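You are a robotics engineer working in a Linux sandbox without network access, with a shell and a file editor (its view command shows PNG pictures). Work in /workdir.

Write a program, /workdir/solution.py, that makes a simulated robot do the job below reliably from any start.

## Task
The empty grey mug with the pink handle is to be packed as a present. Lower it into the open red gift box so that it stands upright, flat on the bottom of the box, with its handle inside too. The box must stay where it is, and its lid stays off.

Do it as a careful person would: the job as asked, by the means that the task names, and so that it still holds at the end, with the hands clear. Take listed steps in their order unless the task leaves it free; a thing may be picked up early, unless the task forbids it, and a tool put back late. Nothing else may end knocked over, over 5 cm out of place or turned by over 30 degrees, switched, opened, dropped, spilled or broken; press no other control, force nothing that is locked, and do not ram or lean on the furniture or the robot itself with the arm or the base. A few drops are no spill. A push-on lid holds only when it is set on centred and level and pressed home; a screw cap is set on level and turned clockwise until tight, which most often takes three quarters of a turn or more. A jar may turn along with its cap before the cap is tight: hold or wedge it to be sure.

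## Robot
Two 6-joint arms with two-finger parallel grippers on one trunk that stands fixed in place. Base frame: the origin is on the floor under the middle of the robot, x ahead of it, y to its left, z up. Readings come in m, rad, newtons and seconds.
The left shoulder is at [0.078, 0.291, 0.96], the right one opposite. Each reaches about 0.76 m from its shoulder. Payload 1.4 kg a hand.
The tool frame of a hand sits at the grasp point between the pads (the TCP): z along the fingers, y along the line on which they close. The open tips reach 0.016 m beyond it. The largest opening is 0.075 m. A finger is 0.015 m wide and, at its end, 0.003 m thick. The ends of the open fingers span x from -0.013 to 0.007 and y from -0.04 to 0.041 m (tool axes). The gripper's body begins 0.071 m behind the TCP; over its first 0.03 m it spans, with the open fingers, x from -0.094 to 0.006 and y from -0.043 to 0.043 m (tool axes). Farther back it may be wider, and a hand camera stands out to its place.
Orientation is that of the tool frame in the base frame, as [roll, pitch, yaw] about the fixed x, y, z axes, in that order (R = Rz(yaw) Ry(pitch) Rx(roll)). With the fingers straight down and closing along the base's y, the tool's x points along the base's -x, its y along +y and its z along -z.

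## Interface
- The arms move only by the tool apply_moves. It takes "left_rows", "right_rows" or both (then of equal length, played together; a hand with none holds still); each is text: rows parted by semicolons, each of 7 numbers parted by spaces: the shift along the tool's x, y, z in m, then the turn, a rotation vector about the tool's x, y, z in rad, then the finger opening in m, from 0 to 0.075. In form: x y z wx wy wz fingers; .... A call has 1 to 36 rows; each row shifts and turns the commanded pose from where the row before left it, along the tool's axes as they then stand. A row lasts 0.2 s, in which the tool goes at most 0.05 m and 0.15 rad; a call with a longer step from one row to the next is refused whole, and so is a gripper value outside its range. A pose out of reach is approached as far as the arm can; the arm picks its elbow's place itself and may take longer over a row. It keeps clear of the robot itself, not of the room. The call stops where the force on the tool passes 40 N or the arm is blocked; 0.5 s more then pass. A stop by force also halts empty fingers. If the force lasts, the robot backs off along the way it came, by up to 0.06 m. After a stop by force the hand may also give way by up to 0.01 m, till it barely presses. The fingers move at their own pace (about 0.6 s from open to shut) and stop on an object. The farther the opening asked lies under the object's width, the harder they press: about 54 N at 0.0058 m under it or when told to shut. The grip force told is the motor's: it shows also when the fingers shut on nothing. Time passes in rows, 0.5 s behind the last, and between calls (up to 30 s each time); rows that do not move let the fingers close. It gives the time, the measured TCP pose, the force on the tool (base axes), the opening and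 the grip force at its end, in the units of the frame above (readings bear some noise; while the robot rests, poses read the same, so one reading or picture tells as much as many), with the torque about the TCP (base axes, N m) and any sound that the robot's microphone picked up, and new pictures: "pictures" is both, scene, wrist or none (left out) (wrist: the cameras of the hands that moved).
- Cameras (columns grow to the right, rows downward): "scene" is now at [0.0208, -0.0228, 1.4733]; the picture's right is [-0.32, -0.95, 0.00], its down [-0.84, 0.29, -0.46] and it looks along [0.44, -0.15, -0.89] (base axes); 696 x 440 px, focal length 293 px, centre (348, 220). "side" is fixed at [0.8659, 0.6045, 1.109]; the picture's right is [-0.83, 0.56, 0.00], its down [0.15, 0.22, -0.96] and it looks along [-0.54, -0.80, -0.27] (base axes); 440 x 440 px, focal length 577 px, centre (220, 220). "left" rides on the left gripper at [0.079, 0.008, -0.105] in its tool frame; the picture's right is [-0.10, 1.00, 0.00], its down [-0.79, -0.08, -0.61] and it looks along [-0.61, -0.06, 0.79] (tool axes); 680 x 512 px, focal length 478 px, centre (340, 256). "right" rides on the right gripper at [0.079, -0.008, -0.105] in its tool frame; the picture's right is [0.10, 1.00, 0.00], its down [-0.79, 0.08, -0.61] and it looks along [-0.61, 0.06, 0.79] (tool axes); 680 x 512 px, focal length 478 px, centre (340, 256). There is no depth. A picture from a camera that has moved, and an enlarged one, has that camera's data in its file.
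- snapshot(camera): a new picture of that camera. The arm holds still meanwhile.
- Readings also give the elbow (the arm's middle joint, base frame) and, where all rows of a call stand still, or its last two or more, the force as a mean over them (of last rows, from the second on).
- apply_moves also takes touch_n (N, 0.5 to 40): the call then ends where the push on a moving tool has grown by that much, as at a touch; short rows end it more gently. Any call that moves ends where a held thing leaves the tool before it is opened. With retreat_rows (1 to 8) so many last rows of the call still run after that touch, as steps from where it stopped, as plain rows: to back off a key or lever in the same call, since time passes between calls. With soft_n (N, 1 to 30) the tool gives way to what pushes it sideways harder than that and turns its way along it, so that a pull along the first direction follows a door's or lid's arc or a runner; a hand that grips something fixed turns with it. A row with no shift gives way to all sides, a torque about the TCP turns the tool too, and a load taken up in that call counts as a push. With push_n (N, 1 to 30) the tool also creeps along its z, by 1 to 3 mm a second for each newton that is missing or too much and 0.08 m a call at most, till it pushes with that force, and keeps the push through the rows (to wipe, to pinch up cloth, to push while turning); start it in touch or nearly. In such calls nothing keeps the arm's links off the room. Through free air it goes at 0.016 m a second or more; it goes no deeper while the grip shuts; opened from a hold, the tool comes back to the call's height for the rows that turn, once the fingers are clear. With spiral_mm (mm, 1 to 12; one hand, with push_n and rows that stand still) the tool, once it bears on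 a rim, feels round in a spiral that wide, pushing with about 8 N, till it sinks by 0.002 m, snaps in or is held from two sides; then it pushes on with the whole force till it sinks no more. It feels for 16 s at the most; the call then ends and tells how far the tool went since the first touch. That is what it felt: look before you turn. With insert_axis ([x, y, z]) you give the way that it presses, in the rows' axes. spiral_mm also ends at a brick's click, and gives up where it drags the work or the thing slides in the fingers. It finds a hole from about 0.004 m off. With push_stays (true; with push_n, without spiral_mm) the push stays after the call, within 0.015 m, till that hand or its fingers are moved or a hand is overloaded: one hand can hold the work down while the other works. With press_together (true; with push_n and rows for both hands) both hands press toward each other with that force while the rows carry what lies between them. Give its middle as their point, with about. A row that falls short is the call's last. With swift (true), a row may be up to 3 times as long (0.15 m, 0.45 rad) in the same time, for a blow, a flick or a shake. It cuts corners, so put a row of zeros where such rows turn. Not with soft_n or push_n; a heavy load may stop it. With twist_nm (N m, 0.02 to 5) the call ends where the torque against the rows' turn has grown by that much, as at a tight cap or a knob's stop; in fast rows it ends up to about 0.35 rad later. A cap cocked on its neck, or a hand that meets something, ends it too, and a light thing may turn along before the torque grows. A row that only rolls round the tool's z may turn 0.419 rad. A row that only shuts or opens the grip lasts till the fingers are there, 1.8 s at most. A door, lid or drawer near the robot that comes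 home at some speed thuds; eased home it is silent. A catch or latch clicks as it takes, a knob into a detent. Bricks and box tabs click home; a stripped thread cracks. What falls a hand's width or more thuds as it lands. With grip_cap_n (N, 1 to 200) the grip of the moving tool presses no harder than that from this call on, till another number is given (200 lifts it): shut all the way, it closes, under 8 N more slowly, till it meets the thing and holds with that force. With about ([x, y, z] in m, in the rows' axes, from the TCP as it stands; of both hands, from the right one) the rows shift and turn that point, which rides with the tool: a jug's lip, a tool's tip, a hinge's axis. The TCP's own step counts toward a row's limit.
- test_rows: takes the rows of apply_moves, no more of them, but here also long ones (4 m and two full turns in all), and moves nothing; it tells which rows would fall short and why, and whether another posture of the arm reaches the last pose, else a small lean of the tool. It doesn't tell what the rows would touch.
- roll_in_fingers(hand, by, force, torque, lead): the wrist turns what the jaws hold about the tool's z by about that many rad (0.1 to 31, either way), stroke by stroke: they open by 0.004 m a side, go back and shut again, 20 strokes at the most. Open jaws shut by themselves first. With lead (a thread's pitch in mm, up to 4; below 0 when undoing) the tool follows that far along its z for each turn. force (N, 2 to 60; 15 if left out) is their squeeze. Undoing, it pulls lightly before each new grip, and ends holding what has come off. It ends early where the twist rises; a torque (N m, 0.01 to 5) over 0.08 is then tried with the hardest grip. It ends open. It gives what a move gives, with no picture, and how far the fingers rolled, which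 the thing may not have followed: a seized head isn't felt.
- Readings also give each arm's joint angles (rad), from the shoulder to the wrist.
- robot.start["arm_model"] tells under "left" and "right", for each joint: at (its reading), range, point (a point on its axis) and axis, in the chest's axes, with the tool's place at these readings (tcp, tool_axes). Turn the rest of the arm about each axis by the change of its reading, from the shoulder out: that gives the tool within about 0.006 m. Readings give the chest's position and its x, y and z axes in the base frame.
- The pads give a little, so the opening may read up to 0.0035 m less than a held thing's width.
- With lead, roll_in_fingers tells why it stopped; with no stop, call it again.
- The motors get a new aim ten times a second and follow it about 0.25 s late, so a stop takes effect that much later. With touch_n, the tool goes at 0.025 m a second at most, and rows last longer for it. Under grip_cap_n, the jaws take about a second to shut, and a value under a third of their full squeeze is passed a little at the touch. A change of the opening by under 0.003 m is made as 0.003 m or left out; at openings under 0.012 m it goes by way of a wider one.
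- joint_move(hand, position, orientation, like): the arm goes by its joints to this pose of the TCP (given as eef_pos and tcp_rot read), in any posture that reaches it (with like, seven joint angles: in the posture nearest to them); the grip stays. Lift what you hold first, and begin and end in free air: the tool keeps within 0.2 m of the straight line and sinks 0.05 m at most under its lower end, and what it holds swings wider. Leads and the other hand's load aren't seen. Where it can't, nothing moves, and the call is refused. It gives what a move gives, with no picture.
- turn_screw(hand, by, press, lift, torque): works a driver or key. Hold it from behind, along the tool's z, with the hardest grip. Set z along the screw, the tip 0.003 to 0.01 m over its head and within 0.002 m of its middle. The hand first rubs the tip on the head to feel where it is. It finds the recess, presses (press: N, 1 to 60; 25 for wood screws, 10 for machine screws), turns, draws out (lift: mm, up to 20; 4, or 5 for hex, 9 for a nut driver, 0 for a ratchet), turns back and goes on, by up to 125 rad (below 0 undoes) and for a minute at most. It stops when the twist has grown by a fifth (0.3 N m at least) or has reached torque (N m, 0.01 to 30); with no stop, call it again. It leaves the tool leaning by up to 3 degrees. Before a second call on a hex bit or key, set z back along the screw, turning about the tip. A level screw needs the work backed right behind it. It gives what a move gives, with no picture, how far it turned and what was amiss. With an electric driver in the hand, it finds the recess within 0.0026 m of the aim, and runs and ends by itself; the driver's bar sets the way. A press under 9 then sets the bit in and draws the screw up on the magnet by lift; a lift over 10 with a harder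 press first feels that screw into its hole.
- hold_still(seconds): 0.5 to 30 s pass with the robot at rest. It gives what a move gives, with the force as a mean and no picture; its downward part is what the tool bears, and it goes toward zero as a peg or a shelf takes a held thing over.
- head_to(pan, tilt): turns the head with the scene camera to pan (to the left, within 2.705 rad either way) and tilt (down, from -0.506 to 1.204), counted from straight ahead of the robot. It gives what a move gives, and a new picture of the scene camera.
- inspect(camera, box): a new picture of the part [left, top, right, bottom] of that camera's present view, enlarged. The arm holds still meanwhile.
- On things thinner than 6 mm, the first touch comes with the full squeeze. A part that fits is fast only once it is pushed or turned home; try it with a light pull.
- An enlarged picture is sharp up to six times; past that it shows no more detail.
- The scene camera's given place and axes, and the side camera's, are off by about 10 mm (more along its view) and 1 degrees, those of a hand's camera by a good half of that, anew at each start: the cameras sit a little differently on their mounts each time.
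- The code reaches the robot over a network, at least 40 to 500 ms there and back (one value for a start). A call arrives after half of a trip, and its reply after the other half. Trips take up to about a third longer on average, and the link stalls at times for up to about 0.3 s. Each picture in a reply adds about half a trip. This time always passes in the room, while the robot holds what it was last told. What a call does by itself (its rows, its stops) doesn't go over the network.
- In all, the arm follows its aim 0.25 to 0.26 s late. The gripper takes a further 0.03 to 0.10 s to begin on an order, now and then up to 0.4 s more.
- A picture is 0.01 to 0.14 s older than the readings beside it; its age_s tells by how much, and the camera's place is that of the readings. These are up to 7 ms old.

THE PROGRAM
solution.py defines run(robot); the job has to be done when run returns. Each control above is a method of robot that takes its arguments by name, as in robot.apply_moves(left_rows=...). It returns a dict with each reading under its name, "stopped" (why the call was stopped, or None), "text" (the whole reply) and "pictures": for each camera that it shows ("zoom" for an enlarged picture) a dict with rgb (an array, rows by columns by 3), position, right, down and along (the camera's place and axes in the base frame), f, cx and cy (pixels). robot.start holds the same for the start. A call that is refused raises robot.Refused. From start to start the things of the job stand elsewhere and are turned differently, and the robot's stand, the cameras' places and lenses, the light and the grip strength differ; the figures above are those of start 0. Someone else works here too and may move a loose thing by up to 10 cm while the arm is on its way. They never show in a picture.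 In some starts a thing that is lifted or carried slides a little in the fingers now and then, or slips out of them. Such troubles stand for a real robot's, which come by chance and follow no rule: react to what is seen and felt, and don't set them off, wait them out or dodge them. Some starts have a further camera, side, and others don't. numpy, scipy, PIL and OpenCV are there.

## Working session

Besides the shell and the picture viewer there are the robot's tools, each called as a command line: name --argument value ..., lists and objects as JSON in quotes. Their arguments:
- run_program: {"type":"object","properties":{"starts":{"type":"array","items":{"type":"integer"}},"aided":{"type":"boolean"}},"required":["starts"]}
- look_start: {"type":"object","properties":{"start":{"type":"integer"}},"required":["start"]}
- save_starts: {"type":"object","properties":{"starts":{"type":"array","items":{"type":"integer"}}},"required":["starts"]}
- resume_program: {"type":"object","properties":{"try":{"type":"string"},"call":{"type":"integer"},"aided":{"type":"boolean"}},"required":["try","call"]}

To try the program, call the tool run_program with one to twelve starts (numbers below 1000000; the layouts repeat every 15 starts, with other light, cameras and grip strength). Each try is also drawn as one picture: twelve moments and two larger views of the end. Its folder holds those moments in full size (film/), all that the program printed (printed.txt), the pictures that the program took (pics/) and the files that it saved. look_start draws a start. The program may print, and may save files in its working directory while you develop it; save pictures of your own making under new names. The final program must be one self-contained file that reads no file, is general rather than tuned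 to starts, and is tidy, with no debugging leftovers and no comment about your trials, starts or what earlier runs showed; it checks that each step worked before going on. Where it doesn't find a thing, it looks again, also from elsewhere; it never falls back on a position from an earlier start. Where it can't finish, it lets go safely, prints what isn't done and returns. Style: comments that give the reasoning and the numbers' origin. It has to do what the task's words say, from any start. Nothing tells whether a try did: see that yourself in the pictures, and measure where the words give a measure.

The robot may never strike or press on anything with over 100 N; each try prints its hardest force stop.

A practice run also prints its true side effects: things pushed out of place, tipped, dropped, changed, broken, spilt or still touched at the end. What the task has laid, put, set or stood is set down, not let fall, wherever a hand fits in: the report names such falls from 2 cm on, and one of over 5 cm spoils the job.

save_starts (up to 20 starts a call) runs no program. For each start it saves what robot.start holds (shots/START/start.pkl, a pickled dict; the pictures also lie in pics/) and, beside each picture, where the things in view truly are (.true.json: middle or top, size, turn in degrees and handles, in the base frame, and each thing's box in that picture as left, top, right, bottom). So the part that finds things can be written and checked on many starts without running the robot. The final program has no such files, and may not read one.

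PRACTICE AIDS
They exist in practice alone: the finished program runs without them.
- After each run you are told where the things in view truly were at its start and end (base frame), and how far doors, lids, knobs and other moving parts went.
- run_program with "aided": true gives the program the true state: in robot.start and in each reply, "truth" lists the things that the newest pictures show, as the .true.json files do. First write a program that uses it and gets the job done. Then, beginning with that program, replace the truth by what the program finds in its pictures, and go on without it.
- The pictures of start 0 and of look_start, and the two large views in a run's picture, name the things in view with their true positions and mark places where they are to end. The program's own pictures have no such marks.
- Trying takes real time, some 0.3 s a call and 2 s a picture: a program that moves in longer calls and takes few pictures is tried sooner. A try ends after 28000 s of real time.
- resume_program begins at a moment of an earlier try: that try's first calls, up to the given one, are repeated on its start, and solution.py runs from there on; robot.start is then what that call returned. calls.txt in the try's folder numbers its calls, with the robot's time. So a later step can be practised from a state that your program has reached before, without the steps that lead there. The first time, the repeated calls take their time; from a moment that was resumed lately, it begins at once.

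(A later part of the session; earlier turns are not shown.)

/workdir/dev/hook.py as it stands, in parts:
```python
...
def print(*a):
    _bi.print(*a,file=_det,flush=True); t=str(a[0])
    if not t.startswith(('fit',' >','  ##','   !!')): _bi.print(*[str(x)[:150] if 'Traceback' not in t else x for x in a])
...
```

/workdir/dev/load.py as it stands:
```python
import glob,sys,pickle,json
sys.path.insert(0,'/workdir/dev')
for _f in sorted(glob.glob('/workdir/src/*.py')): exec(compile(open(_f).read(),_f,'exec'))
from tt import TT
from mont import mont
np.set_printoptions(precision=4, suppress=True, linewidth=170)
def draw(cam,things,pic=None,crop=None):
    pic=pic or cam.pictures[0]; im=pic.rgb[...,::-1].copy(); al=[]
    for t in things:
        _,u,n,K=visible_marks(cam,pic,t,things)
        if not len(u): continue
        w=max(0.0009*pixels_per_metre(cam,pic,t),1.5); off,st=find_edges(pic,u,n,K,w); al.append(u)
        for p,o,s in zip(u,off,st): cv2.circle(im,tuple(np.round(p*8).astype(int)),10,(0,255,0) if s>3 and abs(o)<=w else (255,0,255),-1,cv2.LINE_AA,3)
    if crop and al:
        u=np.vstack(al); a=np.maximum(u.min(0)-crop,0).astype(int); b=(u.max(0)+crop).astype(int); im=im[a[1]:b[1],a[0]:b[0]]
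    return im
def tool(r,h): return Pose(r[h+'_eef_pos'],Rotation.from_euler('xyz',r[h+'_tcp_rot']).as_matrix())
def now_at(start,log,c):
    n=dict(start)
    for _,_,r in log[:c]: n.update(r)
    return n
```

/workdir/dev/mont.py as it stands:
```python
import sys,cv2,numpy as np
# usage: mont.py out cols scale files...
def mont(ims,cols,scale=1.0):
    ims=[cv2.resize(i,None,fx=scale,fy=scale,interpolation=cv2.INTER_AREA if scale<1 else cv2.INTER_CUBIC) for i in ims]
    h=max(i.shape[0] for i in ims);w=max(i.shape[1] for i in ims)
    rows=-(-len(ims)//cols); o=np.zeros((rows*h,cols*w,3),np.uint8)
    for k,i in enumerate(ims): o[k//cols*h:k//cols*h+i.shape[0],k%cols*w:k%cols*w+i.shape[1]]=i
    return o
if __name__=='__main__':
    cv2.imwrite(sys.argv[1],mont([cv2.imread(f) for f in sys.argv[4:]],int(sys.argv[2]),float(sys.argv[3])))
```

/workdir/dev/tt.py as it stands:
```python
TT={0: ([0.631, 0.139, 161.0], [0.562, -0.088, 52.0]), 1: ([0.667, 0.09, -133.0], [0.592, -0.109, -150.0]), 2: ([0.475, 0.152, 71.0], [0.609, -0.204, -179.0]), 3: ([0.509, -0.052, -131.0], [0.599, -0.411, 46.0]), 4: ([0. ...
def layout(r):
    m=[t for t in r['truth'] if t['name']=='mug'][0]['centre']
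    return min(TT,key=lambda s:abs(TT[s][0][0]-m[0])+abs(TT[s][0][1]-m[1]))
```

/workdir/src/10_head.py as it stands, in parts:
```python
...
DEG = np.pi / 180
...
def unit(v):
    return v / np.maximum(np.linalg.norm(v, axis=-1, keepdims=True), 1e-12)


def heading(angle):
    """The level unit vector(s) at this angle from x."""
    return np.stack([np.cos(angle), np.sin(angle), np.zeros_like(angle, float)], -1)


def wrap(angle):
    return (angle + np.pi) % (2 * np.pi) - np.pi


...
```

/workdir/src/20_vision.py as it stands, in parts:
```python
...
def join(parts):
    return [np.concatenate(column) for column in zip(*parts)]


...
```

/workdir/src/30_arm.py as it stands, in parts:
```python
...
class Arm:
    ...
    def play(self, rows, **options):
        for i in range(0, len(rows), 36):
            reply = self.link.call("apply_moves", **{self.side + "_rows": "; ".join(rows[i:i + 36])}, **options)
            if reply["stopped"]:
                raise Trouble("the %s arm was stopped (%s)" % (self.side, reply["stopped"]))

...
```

View /tmp/a.png

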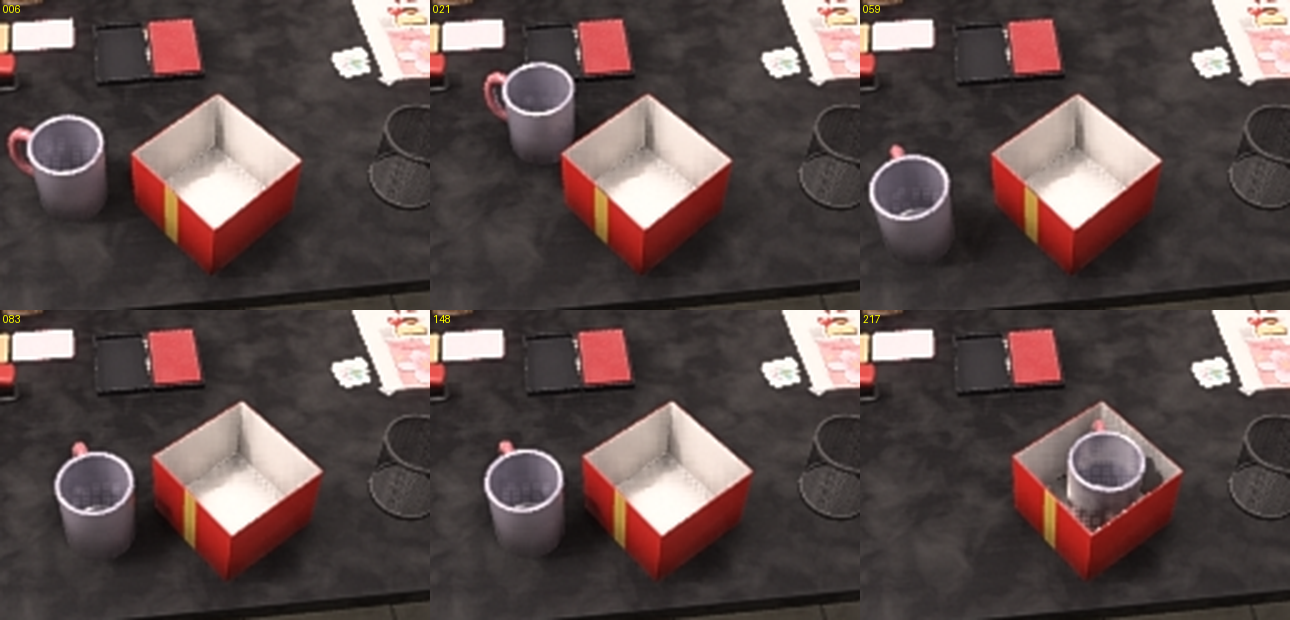

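View /tmp/b.png

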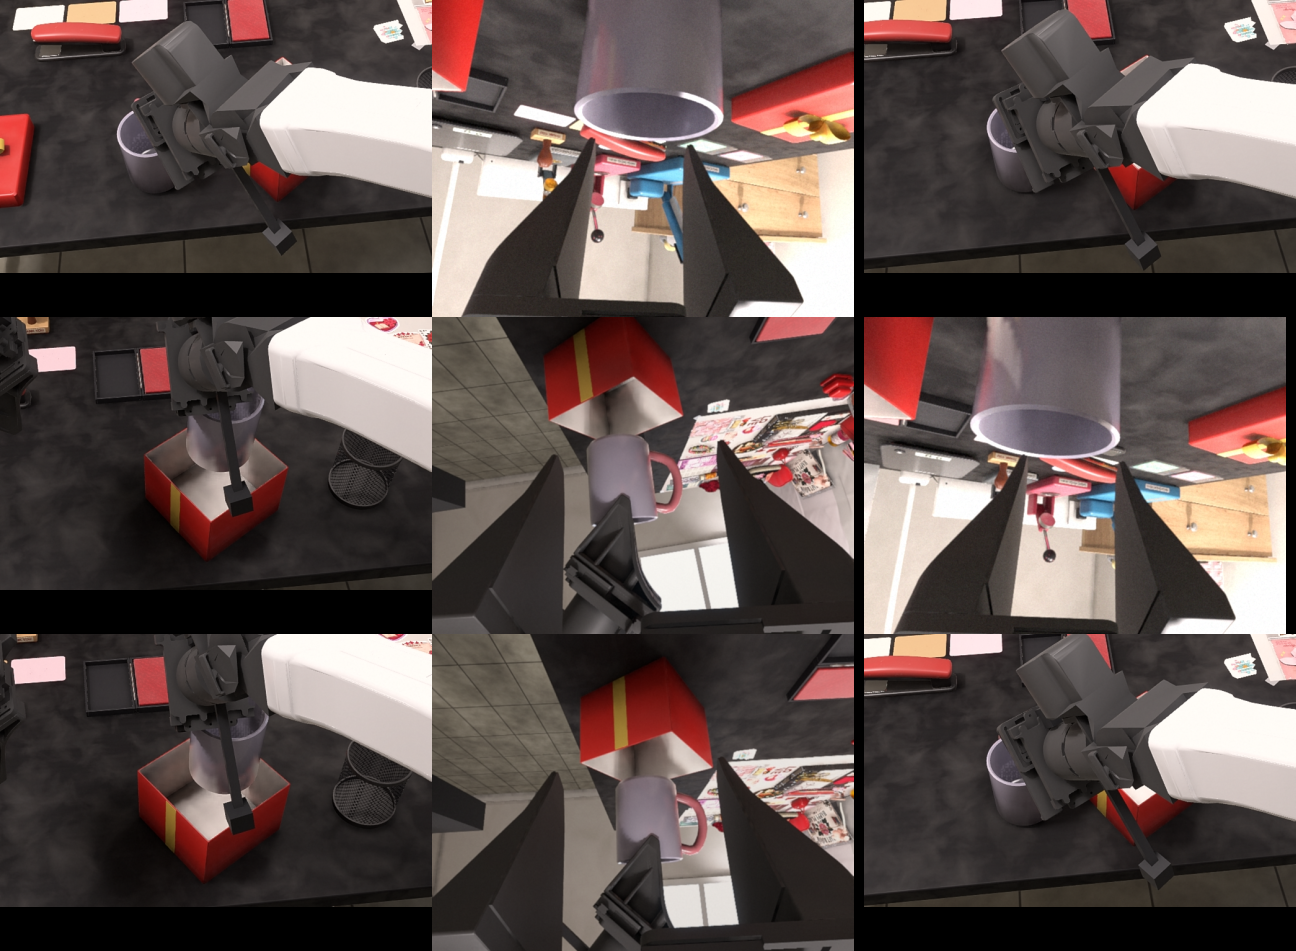

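```bash
cd /workdir && for n in 105 107 109 113 170 172 174 179 183 192 200; do python3 -c "
import json;j=json.load(open('runs/015_start113/pics/${n}_left.json'));print('$n',j['position'],j['along'])"; done; python3 - <<'EOF'
import glob,json,numpy as np
# watcher drift between consecutive watch pictures in all recent runs
for d in sorted(glob.glob('runs/01[1-5]*')):
    fs=sorted(glob.glob(d+'/pics/*.json')); fs=[f for f in fs if 'true' not in f]
    prev=None; out=[]
    for a,b in zip(fs,fs[1:]):
        if a.endswith('zoom.json') and b[-9:] in('left.json','ight.json'):
            j=json.load(open(b)); p=np.array(j['position']); s=b[-9:]
            if prev and prev[0]==s and p[2]>0.95: out.append(round(np.linalg.norm(p-prev[1])*1e3))
            prev=(s,p) if p[2]>0.95 else None
        if a.endswith('scene.json'): prev=None
    if out and max(out)>3: print(d,out)
EOF
sed -n '40,125p' runs/015_start116/calls.txt | tr '\n' ';' | sed 's/apply_moves/m/g'; ls runs/015_start116/pics | grep png | tr '\n' ' '
```

```text
105 [0.5087, 0.2364, 1.0201] [0.0769, -0.9359, -0.3436]
107 [0.5221, 0.2386, 1.016] [-0.0006, -0.9348, -0.3552]
109 [0.5228, 0.2383, 1.0039] [-0.0121, -0.9315, -0.3635]
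113 [0.5248, 0.2374, 1.0112] [-0.002, -0.9343, -0.3564]
170 [0.4756, 0.2477, 1.009] [0.0875, -0.9248, -0.3704]
172 [0.4862, 0.2371, 1.0224] [0.0946, -0.9328, -0.3477]
174 [0.4862, 0.2371, 1.0224] [0.0946, -0.9329, -0.3475]
179 [0.4864, 0.2369, 1.0226] [0.0946, -0.9329, -0.3473]
183 [0.4864, 0.2368, 1.0227] [0.0946, -0.933, -0.3472]
192 [0.4866, 0.2366, 1.0229] [0.0947, -0.9331, -0.3468]
200 [0.4869, 0.2367, 1.0229] [0.0946, -0.9332, -0.3469]
runs/015_start113 [8, 0, 0, 0, 0]
40 60.7 s m;41 61.5 s m;42 61.6 s inspect;43 61.8 s snapshot;44 63.3 s m;45 64.3 s m;46 65.1 s m;47 66.0 s m;48 66.8 s m;49 66.9 s inspect;50 67.1 s snapshot;51 68.3 s m;52 69.5 s m;53 70.6 s m;54 71.4 s m;55 71.5 s inspect;56 71.7 s snapshot;57 73.2 s m;58 74.4 s m;59 75.6 s m;60 76.7 s m;61 76.8 s inspect;62 77.0 s snapshot;63 78.2 s m;64 79.1 s m;65 80.1 s m;66 81.1 s m;67 82.2 s m;68 88.0 s m;69 89.0 s m;70 90.0 s m;71 91.2 s m;72 92.5 s m;73 93.7 s m;74 94.9 s m;75 96.2 s m;76 97.4 s m;77 98.6 s m;78 99.7 s m;79 100.9 s m;80 101.8 s m;81 102.6 s m;82 103.5 s m;83 104.3 s m;84 105.7 s m;85 106.5 s m;86 109.0 s m;87 110.2 s m;88 111.2 s m;89 112.2 s m;90 113.3 s m;91 114.5 s m;92 115.7 s m;93 117.0 s m;94 118.2 s m;95 119.4 s m;96 120.6 s m;97 121.9 s m;98 122.7 s m;99 123.7 s m;100 124.5 s m;101 125.6 s m;102 126.4 s m;103 127.5 s m;104 128.5 s m;105 130.3 s m;106 132.2 s m;107 134.0 s m;108 135.0 s m;109 136.4 s m;110 141.3 s m;111 142.4 s head_to;112 143.0 s inspect;113 143.5 s inspect;114 144.0 s inspect;115 149.3 s m;116 149.4 s inspect;117 149.7 s snapshot;118 151.7 s m;119 151.8 s snapshot;120 153.5 s m;121 155.1 s m;122 156.0 s m;123 157.7 s m;124 159.1 s m;125 159.9 s m;000_left.png 000_right.png 000_scene.png 000_side.png 002_left.png 005_right.png 006_scene.png 007_zoom.png 008_zoom.png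 009_zoom.png 012_zoom.png 017_scene.png 018_zoom.png 019_zoom.png 020_zoom.png 023_zoom.png 024_left.png 026_left.png 039_right.png 041_right.png 042_zoom.png 043_right.png 050_zoom.png 051_right.png 058_zoom.png 059_right.png 065_zoom.png 066_right.png 072_zoom.png 073_right.png 132_scene.png 133_zoom.png 134_zoom.png 135_zoom.png 137_zoom.png 138_left.png 141_left.png 163_right.png 165_right.png 166_zoom.png 167_right.png 174_zoom.png 175_right.png 181_zoom.png 182_right.png 192_zoom.png 193_right.png 199_zoom.png 200_right.png 203_zoom.png 204_right.png 220_scene.png 221_zoom.png 
```

```bash
cd /workdir && cp solution.py dev/final_v1.py && cat > solution.py <<'EOF'
def run(robot):
    s=robot.start
    for k in ('clock','stopped','left_eef_pos','left_tcp_rot','left_wrist_force','left_torque','left_joint angles','left_elbow','left_grip_width'): print(k,s.get(k))
    for t in s.get('truth',[]):
        if t['name'] in('mug','gift box'): print({k:t.get(k) for k in('name','centre','yaw','tilt','foot_top_z')})
    import numpy as np
    from scipy.spatial.transform import Rotation
    r=s
    for i in range(3):
        R=Rotation.from_euler('xyz',r['left_tcp_rot']).as_matrix()
        d=np.array([0,0,-0.0025])@R
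        r=robot.apply_moves(left_rows='; '.join(['%.5f %.5f %.5f 0 0 0 0'%tuple(d)]*2))
        print(r['stopped'],r['left_eef_pos'],r['left_wrist_force'],r['left_torque'],r['left_joint angles'])
        if r['stopped']: break
EOF
P=runs/015_start113/pics; python3 dev/mont.py /tmp/b.png 4 0.48 $P/105_left.png $P/107_left.png $P/109_left.png $P/113_left.png; P=runs/015_start116/pics;  python3 dev/mont.py /tmp/c.png 2 0.9 $P/072_zoom.png $P/073_right.png; grep -h age_s runs/015_start113/pics/1{05,07,09,13}_left.json | grep -o '"age_s.*'
```

```text
"age_s": 0.022}
"age_s": 0.035}
"age_s": 0.018}
"age_s": 0.041}
```

resume_program --try "015_start116" --call 65 --aided true

```text
start 116: the program ran to its end; ended at 83 s after 3 calls; force stops 0; side effects: mug is still touched; picture: runs/016_start116/film.png
truly, at the start (base frame, m): mug middle [0.566, 0.118, 0.8], turned -78.0 degrees; box lid middle [0.59, 0.28, 0.776], turned -90.0 degrees; gift box middle [0.6, -0.055, 0.798], turned 69.0 degrees; pen pot middle [0.59, -0.377, 0.799], turned -90.0 degrees
truly, at the end (base frame, m): mug middle [0.6, -0.062, 0.805], turned -84.0 degrees; gift box middle [0.6, -0.055, 0.799], turned 69.0 degrees; pen pot middle [0.59, -0.377, 0.799], turned -90.0 degrees; ink pad lid middle [0.84, -0.063, 0.754], turned to 180.0 degrees (shut 0.0, open 180.0); ink pad middle [0.84, -0.136, 0.757], turned 0.0 degrees; stapler middle [0.805, 0.15, 0.766], turned -90.0 degrees; stapler arm middle [0.805, 0.148, 0.791], turned to -0.0 degrees (shut 0.0, open 9.0); gift card middle [0.895, 0.046, 0.75], turned -90.0 degrees; box lid middle [0.59, 0.28, 0.776], turned -90.0 degrees; torn sticker middle [0.795, -0.378, 0.75], turned -78.0 degrees; gift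 card middle [0.895, 0.138, 0.75], turned -90.0 degrees; blossom note pack middle [0.817, -0.481, 0.751], turned -90.0 degrees; rubber stamp middle [0.975, 0.075, 0.784], turned -90.0 degrees
truly, parts that move: stapler arm turns from 0 (shut) to 9 (open) degrees: -0 at the start, -0 to -0 on the way, -0 at the end; ink pad lid turns from 0 (shut) to 180 (open) degrees: 180 at the start, 180 to 180 on the way, 180 at the end
clock 80.1
stopped None
left_eef_pos [0.5713, -0.0761, 0.8699]
left_tcp_rot [3.112, 1.026, 2.484]
left_wrist_force [0.2, -0.2, -0.7]
left_torque [-0.03, 0.12, 0.01]
left_joint angles [0.639, 0.862, 0.0, 1.358, -0.105, 1.583, -0.01]
left_elbow [0.237, 0.1691, 1.132]
left_grip_width 0.0075
{'name': 'mug', 'centre': [0.597, -0.06, 0.812], 'yaw': -84.0, 'tilt': 1, 'foot_top_z': [0.761, 0.863]}
{'name': 'gift box', 'centre': [0.6, -0.055, 0.798], 'yaw': 69.0, 'tilt': 0, 'foot_top_z': [0.75, 0.847]}
None [0.5718, -0.0768, 0.8662] [-0.8, -0.8, -1.0] [-0.05, 0.14, -0.03] [0.639, 0.871, 0.0, 1.358, -0.117, 1.583, -0.01]
None [0.5727, -0.0767, 0.8624] [-4.4, 1.3, 0.3] [0.01, 0.17, -0.01] [0.637, 0.88, 0.0, 1.361, -0.131, 1.583, -0.01]
None [0.5741, -0.0778, 0.8624] [-2.1, 2.1, -0.4] [0.08, 0.25, -0.04] [0.639, 0.883, 0.0, 1.363, -0.147, 1.583, -0.01]
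```

View /tmp/b.png

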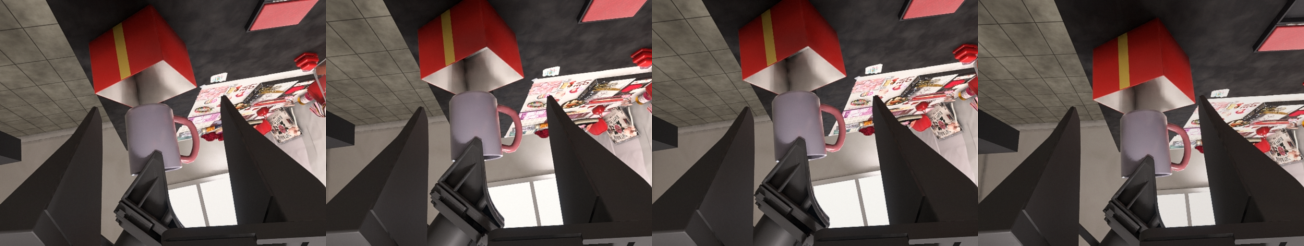

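View /tmp/c.png

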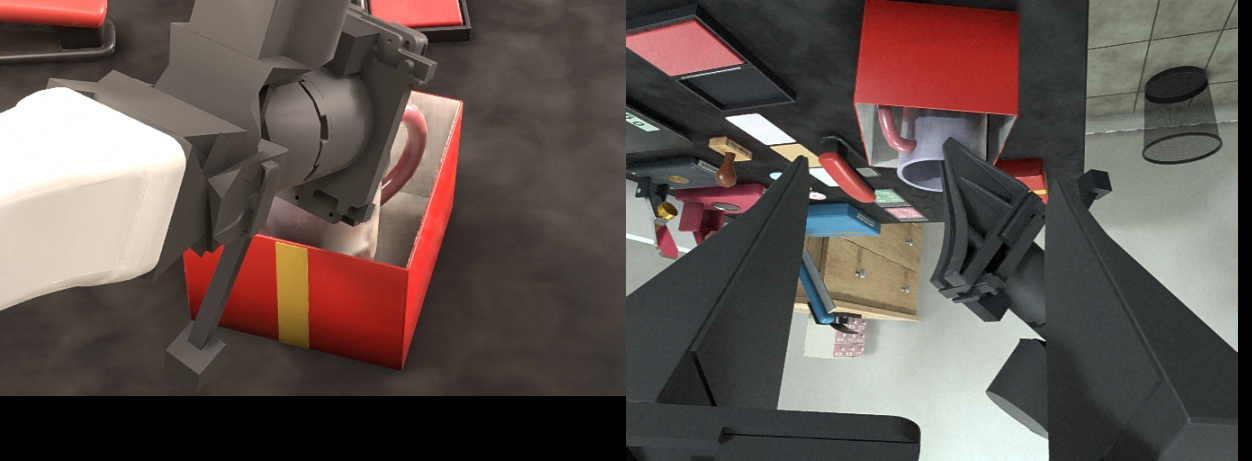

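```bash
cd /workdir && cat > solution.py <<'EOF'
def run(robot):
    s=robot.start
    for k in ('clock','stopped','left_eef_pos','left_tcp_rot','left_wrist_force','left_torque','left_joint angles','left_elbow','left_grip_width'): print(k,s.get(k))
    print(s['text'][:600])
    for i in range(3):
        r=robot.hold_still(seconds=0.5)
        print(r['left_eef_pos'],r['left_wrist_force'],r['left_joint angles'])
EOF
```

```text
(no output)
```

resume_program --try "015_start116" --call 67

```text
start 116: the program ran to its end; ended at 86 s after 3 calls; force stops 1, the hardest at 40 N; side effects: mug is still touched; picture: runs/017_start116/film.png
truly, at the start (base frame, m): mug middle [0.566, 0.118, 0.8], turned -78.0 degrees; box lid middle [0.59, 0.28, 0.776], turned -90.0 degrees; gift box middle [0.6, -0.055, 0.798], turned 69.0 degrees; pen pot middle [0.59, -0.377, 0.799], turned -90.0 degrees
truly, at the end (base frame, m): mug middle [0.597, -0.06, 0.804], turned -84.0 degrees; gift box middle [0.6, -0.055, 0.799], turned 69.0 degrees; pen pot middle [0.59, -0.377, 0.799], turned -90.0 degrees; ink pad lid middle [0.84, -0.063, 0.754], turned to 180.0 degrees (shut 0.0, open 180.0); ink pad middle [0.84, -0.136, 0.757], turned 0.0 degrees; stapler middle [0.805, 0.15, 0.766], turned -90.0 degrees; stapler arm middle [0.805, 0.148, 0.791], turned to -0.0 degrees (shut 0.0, open 9.0); gift card middle [0.895, 0.046, 0.75], turned -90.0 degrees; box lid middle [0.59, 0.28, 0.776], turned -90.0 degrees; torn sticker middle [0.795, -0.378, 0.75], turned -78.0 degrees; gift card middle [0.895, 0.138, 0.75], turned -90.0 degrees; blossom note pack middle [0.817, -0.481, 0.751], turned -90.0 degrees; rubber stamp middle [0.975, 0.075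, 0.784], turned -90.0 degrees
truly, parts that move: ink pad lid turns from 0 (shut) to 180 (open) degrees: 180 at the start, 180 to 180 on the way, 180 at the end; stapler arm turns from 0 (shut) to 9 (open) degrees: -0 at the start, -0 to -0 on the way, -0 at the end
clock 82.2
stopped stopped in row 1 (left hand): the force on the tool passed its limit at 40 N (the readings are from after the stop); the commanded pose is now the measured one
left_eef_pos [0.5708, -0.0768, 0.8618]
left_tcp_rot [3.119, 1.021, 2.485]
left_wrist_force [0.3, -0.1, -0.1]
left_torque [-0.03, 0.05, 0.0]
left_joint angles [0.639, 0.878, 0.0, 1.358, -0.115, 1.58, -0.009]
left_elbow [0.239, 0.1671, 1.129]
left_grip_width 0.0075
clock: 82.2
left_eef_pos: [0.5708, -0.0768, 0.8618]
left_tcp_rot: [3.119, 1.021, 2.485]
left_wrist_force: [0.3, -0.1, -0.1]
left_torque: [-0.03, 0.05, 0.0]
left_grip_width: 0.0075
left_finger_force: 51.8
left_joint angles: [0.639, 0.878, 0.0, 1.358, -0.115, 1.58, -0.009]
left_elbow: [0.239, 0.1671, 1.129]
right_eef_pos: [0.5136, -0.2919, 0.9879]
right_tcp_rot: [-3.135, 0.653, -1.96]
right_wrist_force: [-0.3, -1.0, -0.6]
right_torque: [0.02, 0.03, -0.03]
right_grip_width: 0.0751
right_finger_force: 0.0
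right_joint angles: [-0.122, 0.586, 0.0, 1.066, 1.281, 0.948, -1.236]
right_elbow: [0.2249, -
[0.5707, -0.0769, 0.8617] [-1.6, -1.1, 0.5] [0.639, 0.878, 0.0, 1.358, -0.115, 1.58, -0.009]
[0.5707, -0.0769, 0.8617] [0.0, 0.2, 0.9] [0.639, 0.878, 0.0, 1.358, -0.115, 1.58, -0.009]
[0.5707, -0.0769, 0.8617] [-0.6, 0.7, 0.4] [0.639, 0.878, 0.0, 1.358, -0.115, 1.58, -0.009]
```

resume_program --try "015_start113" --call 88

```text
start 113: the program ran to its end; ended at 143 s after 3 calls; force stops 0; side effects: mug is still touched; picture: runs/018_start113/film.png
truly, at the start (base frame, m): mug middle [0.576, 0.069, 0.8], turned 40.0 degrees; gift box top [0.53, -0.105, 0.754], turned -144.0 degrees; box lid middle [0.54, 0.33, 0.776], turned -90.0 degrees; gift box middle [0.53, -0.105, 0.798], turned -144.0 degrees; pen pot middle [0.54, -0.337, 0.799], turned -90.0 degrees; stapler arm middle [0.755, 0.198, 0.791], turned to -0.0 degrees (shut 0.0, open 9.0); stapler middle [0.755, 0.2, 0.766], turned -90.0 degrees
truly, at the end (base frame, m): mug middle [0.537, -0.137, 0.936], turned -24.0 degrees; gift box top [0.532, -0.128, 0.754], turned -147.0 degrees; gift box middle [0.532, -0.128, 0.799], turned -147.0 degrees; box lid middle [0.54, 0.33, 0.776], turned -90.0 degrees; pen pot middle [0.54, -0.337, 0.799], turned -90.0 degrees; stapler arm middle [0.755, 0.198, 0.791], turned to -0.0 degrees (shut 0.0, open 9.0); stapler middle [0.755, 0.2, 0.766], turned -90.0 degrees; ink pad middle [0.79, -0.086, 0.757], turned 0.0 degrees; ink pad lid middle [0.79, -0.013, 0.754], turned to 180.0 degrees (shut 0.0, open 180.0); torn sticker middle [0.745, -0.328, 0.75], turned -78.0 degrees; gift card middle [0.845, 0.096, 0.75], turned -90.0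 degrees; gift card middle [0.845, 0.188, 0.75], turned -90.0 degrees
truly, parts that move: stapler arm turns from 0 (shut) to 9 (open) degrees: -0 at the start, -0 to -0 on the way, -0 at the end; ink pad lid turns from 0 (shut) to 180 (open) degrees: 180 at the start, 180 to 180 on the way, 180 at the end
clock 139.1
stopped None
left_eef_pos [0.5219, 0.1162, 0.9689]
left_tcp_rot [-3.096, 0.548, 1.674]
left_wrist_force [7.5, -3.3, 3.4]
left_torque [0.12, 0.12, 0.03]
left_joint angles [0.281, 0.967, 0.0, 0.45, 1.546, 1.047, -1.152]
left_elbow [0.2881, 0.234, 1.1102]
left_grip_width 0.0746
taken
[0.5211, 0.116, 0.9606] [5.1, -1.9, 0.3] [0.283, 1.002, 0.0, 0.415, 1.571, 1.047, -1.152]
[0.525, 0.1146, 0.9639] [9.0, -2.5, 1.8] [0.283, 1.0, 0.0, 0.408, 1.557, 1.047, -1.152]
[0.5228, 0.1157, 0.9632] [-2.5, 1.2, -2.6] [0.283, 0.974, 0.0, 0.461, 1.536, 1.047, -1.152]
```

```bash
cd /workdir && cp dev/final_v1.py solution.py && python3 - <<'EOF'
exec(open('dev/load.py').read())
rows=[]
for d in sorted(glob.glob('runs/01[1-4]*')):
    try: start,log=pickle.load(open(d+'/log.pkl','rb'))
    except Exception: continue
    if not rows: print(np.round(start['arm_model']['left']['range'],2).tolist())
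    L=[(k['camera'],r) for (n0,_,_),(n,k,r) in zip(log,log[1:]) if n0=='inspect' and n=='snapshot' and r[k['camera']+'_grip_width']>0.07]
    if not L: continue
    s=L[-1][0]; J=np.array([r[s+'_joint angles'] for c,r in L[-5:]]); 
    rows.append((J[-1][4],J[-1][3],d[5:],s,J[-1],np.ptp(J,axis=0).max()))
for r in sorted(rows,key=lambda r:-r[0])[:16]: print(r[2],r[3],np.round(r[4],2),'%.3f'%r[5])
print('elbow',np.round(sorted(r[1] for r in rows),2))
print('drift',np.round(sorted(r[5] for r in rows)[-6:],3))
EOF
```

```text
[[-2.58, 3.02], [-1.54, 2.06], [0.0, 0.0], [0.03, 3.05], [-1.54, 1.54], [0.03, 3.11], [-2.06, 2.06]]Traceback (most recent call last):
  File "<stdin>", line 7, in <module>
KeyError: 'left_grip_width'
```

View /workdir/runs/018_start113/film.png

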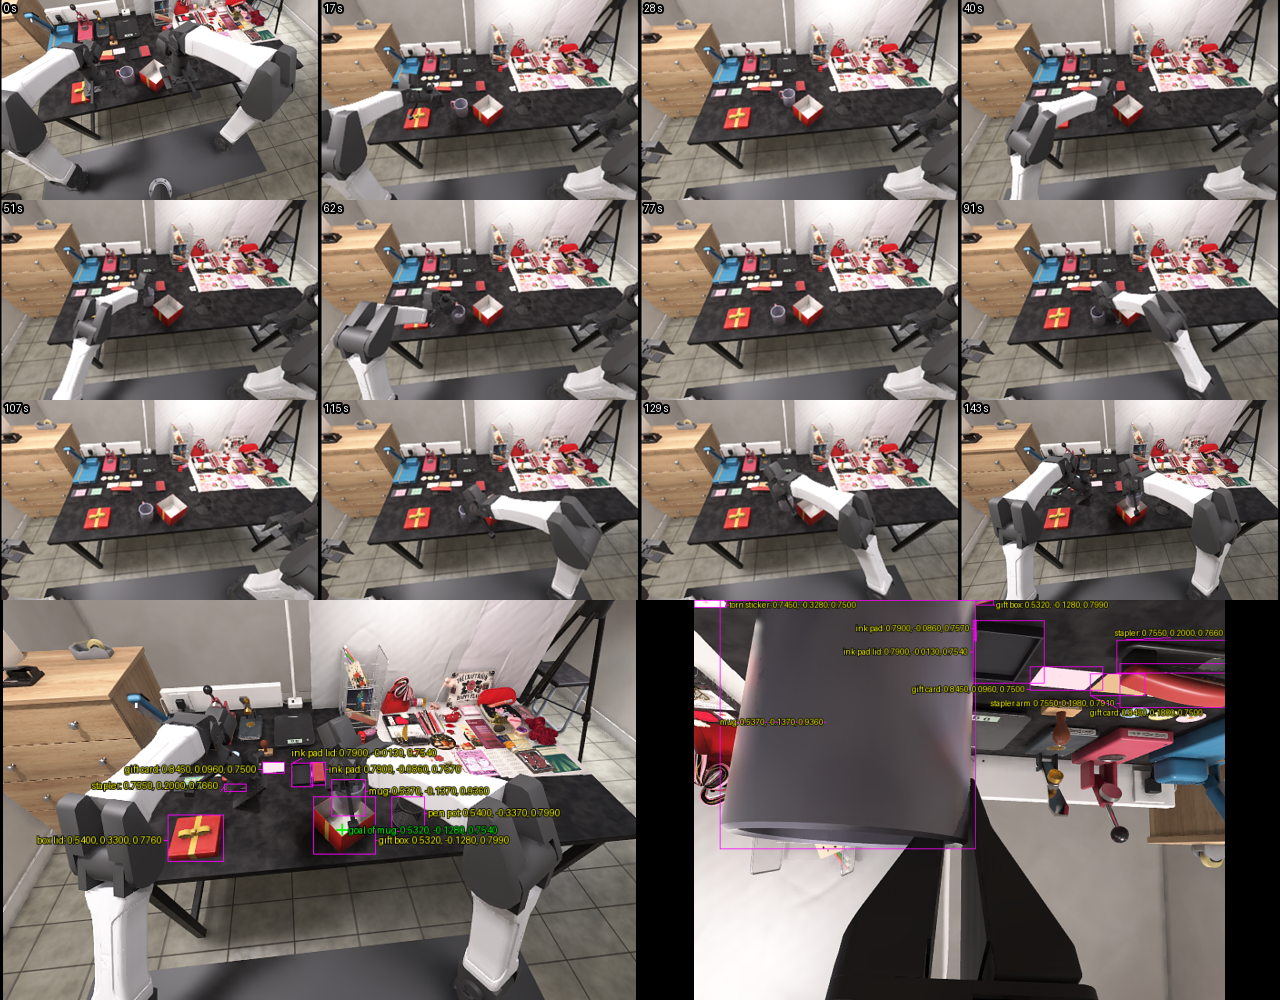

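```bash
cd /workdir && python3 - <<'EOF'
exec(open('dev/load.py').read())
rows=[]; work=[]
for d in sorted(glob.glob('runs/01[1-4]*')):
    try: start,log=pickle.load(open(d+'/log.pkl','rb'))
    except Exception: continue
    now=dict(start); L=[]; prev=None; W=[]
    for n,k,r in log:
        now.update(r)
        if n=='snapshot' and prev=='inspect' and now[k['camera']+'_grip_width']>0.07: L.append((k['camera'],now[k['camera']+'_joint angles']))
        if n=='apply_moves':
            s='left' if 'left_rows' in k else 'right'
            if now[s+'_grip_width']<0.06: W.append(now[s+'_joint angles'])
        prev=n
    W=np.array(W); work.append((W[:,4].max(),W[:,3].min(),W[:,5].min(),W[:,5].max(),abs(W[:,6]).max()))
    if not L: continue
    J=np.array([j for c,j in L[-5:]]); 
    rows.append((J[-1][4],J[-1][3],d[5:],L[-1][0],J[-1],np.ptp(J,axis=0).max()))
for r in sorted(rows,key=lambda r:-r[0])[:12]: print(r[2],r[3],np.round(r[4],2),'%.3f'%r[5])
print('wrist',np.round(sorted(r[0] for r in rows),2))
print('elbow',np.round(sorted(r[1] for r in rows),2))
print('drift',np.round(sorted(r[5] for r in rows)[-6:],3))
work=np.array(work); print('working wrist max',np.round(np.sort(work[:,0])[-8:],2),'elbow min',np.round(np.sort(work[:,1])[:8],2),work[:,2].min(),work[:,3].max(),work[:,4].max())
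EOF
```

```text
013_start41 right [-0.09  0.79  0.    0.73  1.47  0.98 -1.31] 0.002
014_start61 right [-0.18  0.72  0.    0.88  1.45  1.01 -1.31] 0.005
013_start52 left [ 0.35  0.84  0.    0.68  1.33  1.   -1.06] 0.004
011_start23 left [ 0.27  0.67  0.    0.94  1.3   1.08 -1.04] 0.002
012_start30 right [-0.17  0.46  0.    1.25  1.28  0.99 -1.29] 0.002
011_start26 right [-0.07  0.58  0.    1.1   1.24  1.   -1.19] 0.002
014_start60 right [-0.19  0.43  0.    1.32  1.23  0.92 -1.3 ] 0.006
014_start56 right [-0.1   0.55  0.    1.14  1.22  0.96 -1.21] 0.007
012_start31 left [ 0.25  0.73  0.    0.84  1.21  1.05 -0.9 ] 0.008
012_start35 left [ 0.11  0.92  0.    0.66  1.21  0.85 -1.08] 0.002
013_start35 left [ 0.1   0.91  0.    0.67  1.21  0.84 -1.08] 0.011
014_start53 right [-0.24  0.3   0.    1.5   1.21  0.93 -1.32] 0.003
wrist [0.68 0.69 0.73 0.75 0.78 0.82 0.84 0.86 0.88 0.89 0.9  0.91 0.91 0.92 0.93 0.94 1.01 1.01 1.01 1.01 1.02 1.03 1.08 1.08 1.09 1.09 1.09 1.13 1.13 1.16 1.16 1.17 1.18
 1.18 1.21 1.21 1.21 1.21 1.22 1.23 1.24 1.28 1.3  1.33 1.45 1.47]
elbow [0.66 0.67 0.68 0.7  0.73 0.78 0.83 0.84 0.84 0.86 0.88 0.88 0.88 0.92 0.92 0.93 0.93 0.94 0.94 0.94 0.96 0.96 0.97 0.99 1.01 1.01 1.02 1.03 1.04 1.06 1.07 1.08 1.1
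 1.13 1.14 1.14 1.18 1.18 1.22 1.25 1.27 1.32 1.34 1.37 1.5  1.52]
drift [0.008 0.009 0.009 0.009 0.009 0.011]
working wrist max [0.68 0.68 0.73 0.74 0.74 0.78 0.82 0.88] elbow min [0.38 0.58 0.59 0.64 0.65 0.65 0.66 0.74] 0.972 2.145 0.663
```

```bash
cd /workdir && cat > dev/kick.py <<'EOF'
exec(open('dev/load.py').read())
def T(r,name):
    for t in r.get('truth') or []:
        if t['name']==name and 'centre' in t: return t
def axis(t): return np.array(t['centre'])-.0192*heading((t['yaw']+3)*DEG)
for d in sorted(glob.glob('runs/'+sys.argv[1])):
    try: start,log=pickle.load(open(d+'/log.pkl','rb'))
    except Exception: continue
    g=None
    for c,(n,k,r) in enumerate(log):
        if n!='apply_moves': continue
        h='left' if 'left_rows' in k else 'right'
        o=float(k[h+'_rows'].split(';')[0].split()[6])
        if o==0 and g is None: g=dict(h=h,p=np.array(r[h+'_eef_pos']),m=T(r,'mug'),R=Rotation.from_euler('xyz',r[h+'_tcp_rot']).as_matrix()); continue
        if g and h==g['h']:
            if r['stopped'] and 'left the tool' in r['stopped']:
                m2=[T(x[2],'mug') for x in log[c+1:c+6] if T(x[2],'mug')]
                if m2 and g['m']:
                    p=np.array(r[h+'_eef_pos']); a=axis(g['m']); y=g['R'][:,1]*(1,1,0); rad=unit(y*np.sign(y@(g['p']-a))); fw=unit(g['R'][:,2]*(1,1,0))
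                    dv=axis(m2[-1])-a-(p-g['p'])
                    print('%-12s up %3.0f  toward pinch %4.0f  forward %4.0f  dyaw %4.0f tilt %s handtilt %.0f'%(d[5:],(p-g['p'])[2]*1e3,dv@rad*1e3,dv@fw*1e3,wrap((m2[-1]['yaw']-g['m']['yaw'])*DEG)/DEG,m2[-1]['tilt'],np.arccos(-g['R'][2,2])/DEG))
                g=None
            elif o>0: g=None
EOF
python3 dev/kick.py '0*'; grep -n "options" src/*.py
```

```text
008_start1   up 111  toward pinch   26  forward   -4  dyaw    5 tilt 0 handtilt 56
008_start5   up  99  toward pinch   16  forward   -7  dyaw    6 tilt 0 handtilt 58
009_start1   up  53  toward pinch   44  forward    7  dyaw  -10 tilt 0 handtilt 54
009_start6   up  53  toward pinch   51  forward  -18  dyaw  -41 tilt 0 handtilt 42
010_start1   up 152  toward pinch   70  forward   46  dyaw  -33 tilt 0 handtilt 62
010_start1   up 113  toward pinch   51  forward   34  dyaw   37 tilt 0 handtilt 61
010_start1   up 115  toward pinch   32  forward   22  dyaw    3 tilt 0 handtilt 66
010_start11  up 112  toward pinch   31  forward  -16  dyaw   -7 tilt 0 handtilt 55
010_start5   up 121  toward pinch   44  forward    3  dyaw    1 tilt 0 handtilt 58
011_start25  up  58  toward pinch   63  forward   -4  dyaw  -13 tilt 0 handtilt 49
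012_start35  up  79  toward pinch    3  forward  -14  dyaw    3 tilt 0 handtilt 59
012_start37  up 160  toward pinch -9779  forward  882  dyaw   77 tilt 66 handtilt 51
014_start53  up  90  toward pinch   36  forward   23  dyaw   28 tilt 0 handtilt 48
014_start59  up 166  toward pinch   12  forward    9  dyaw   92 tilt 89 handtilt 51
014_start60  up 128  toward pinch   85  forward   31  dyaw   51 tilt 0 handtilt 52
src/30_arm.py:112:    def play(self, rows, **options):
src/30_arm.py:114:            reply = self.link.call("apply_moves", **{self.side + "_rows": "; ".join(rows[i:i + 36])}, **options)
src/30_arm.py:118:    def move(self, *goals, step=0.035, **options):
src/30_arm.py:120:        self.play(self.rows(goals, step, self.opening), **options)
src/30_arm.py:141:    def grip(self, opening, **options):
src/30_arm.py:143:        self.play(["0 0 0 0 0 0 %.4f" % opening] * 3, **options)
```

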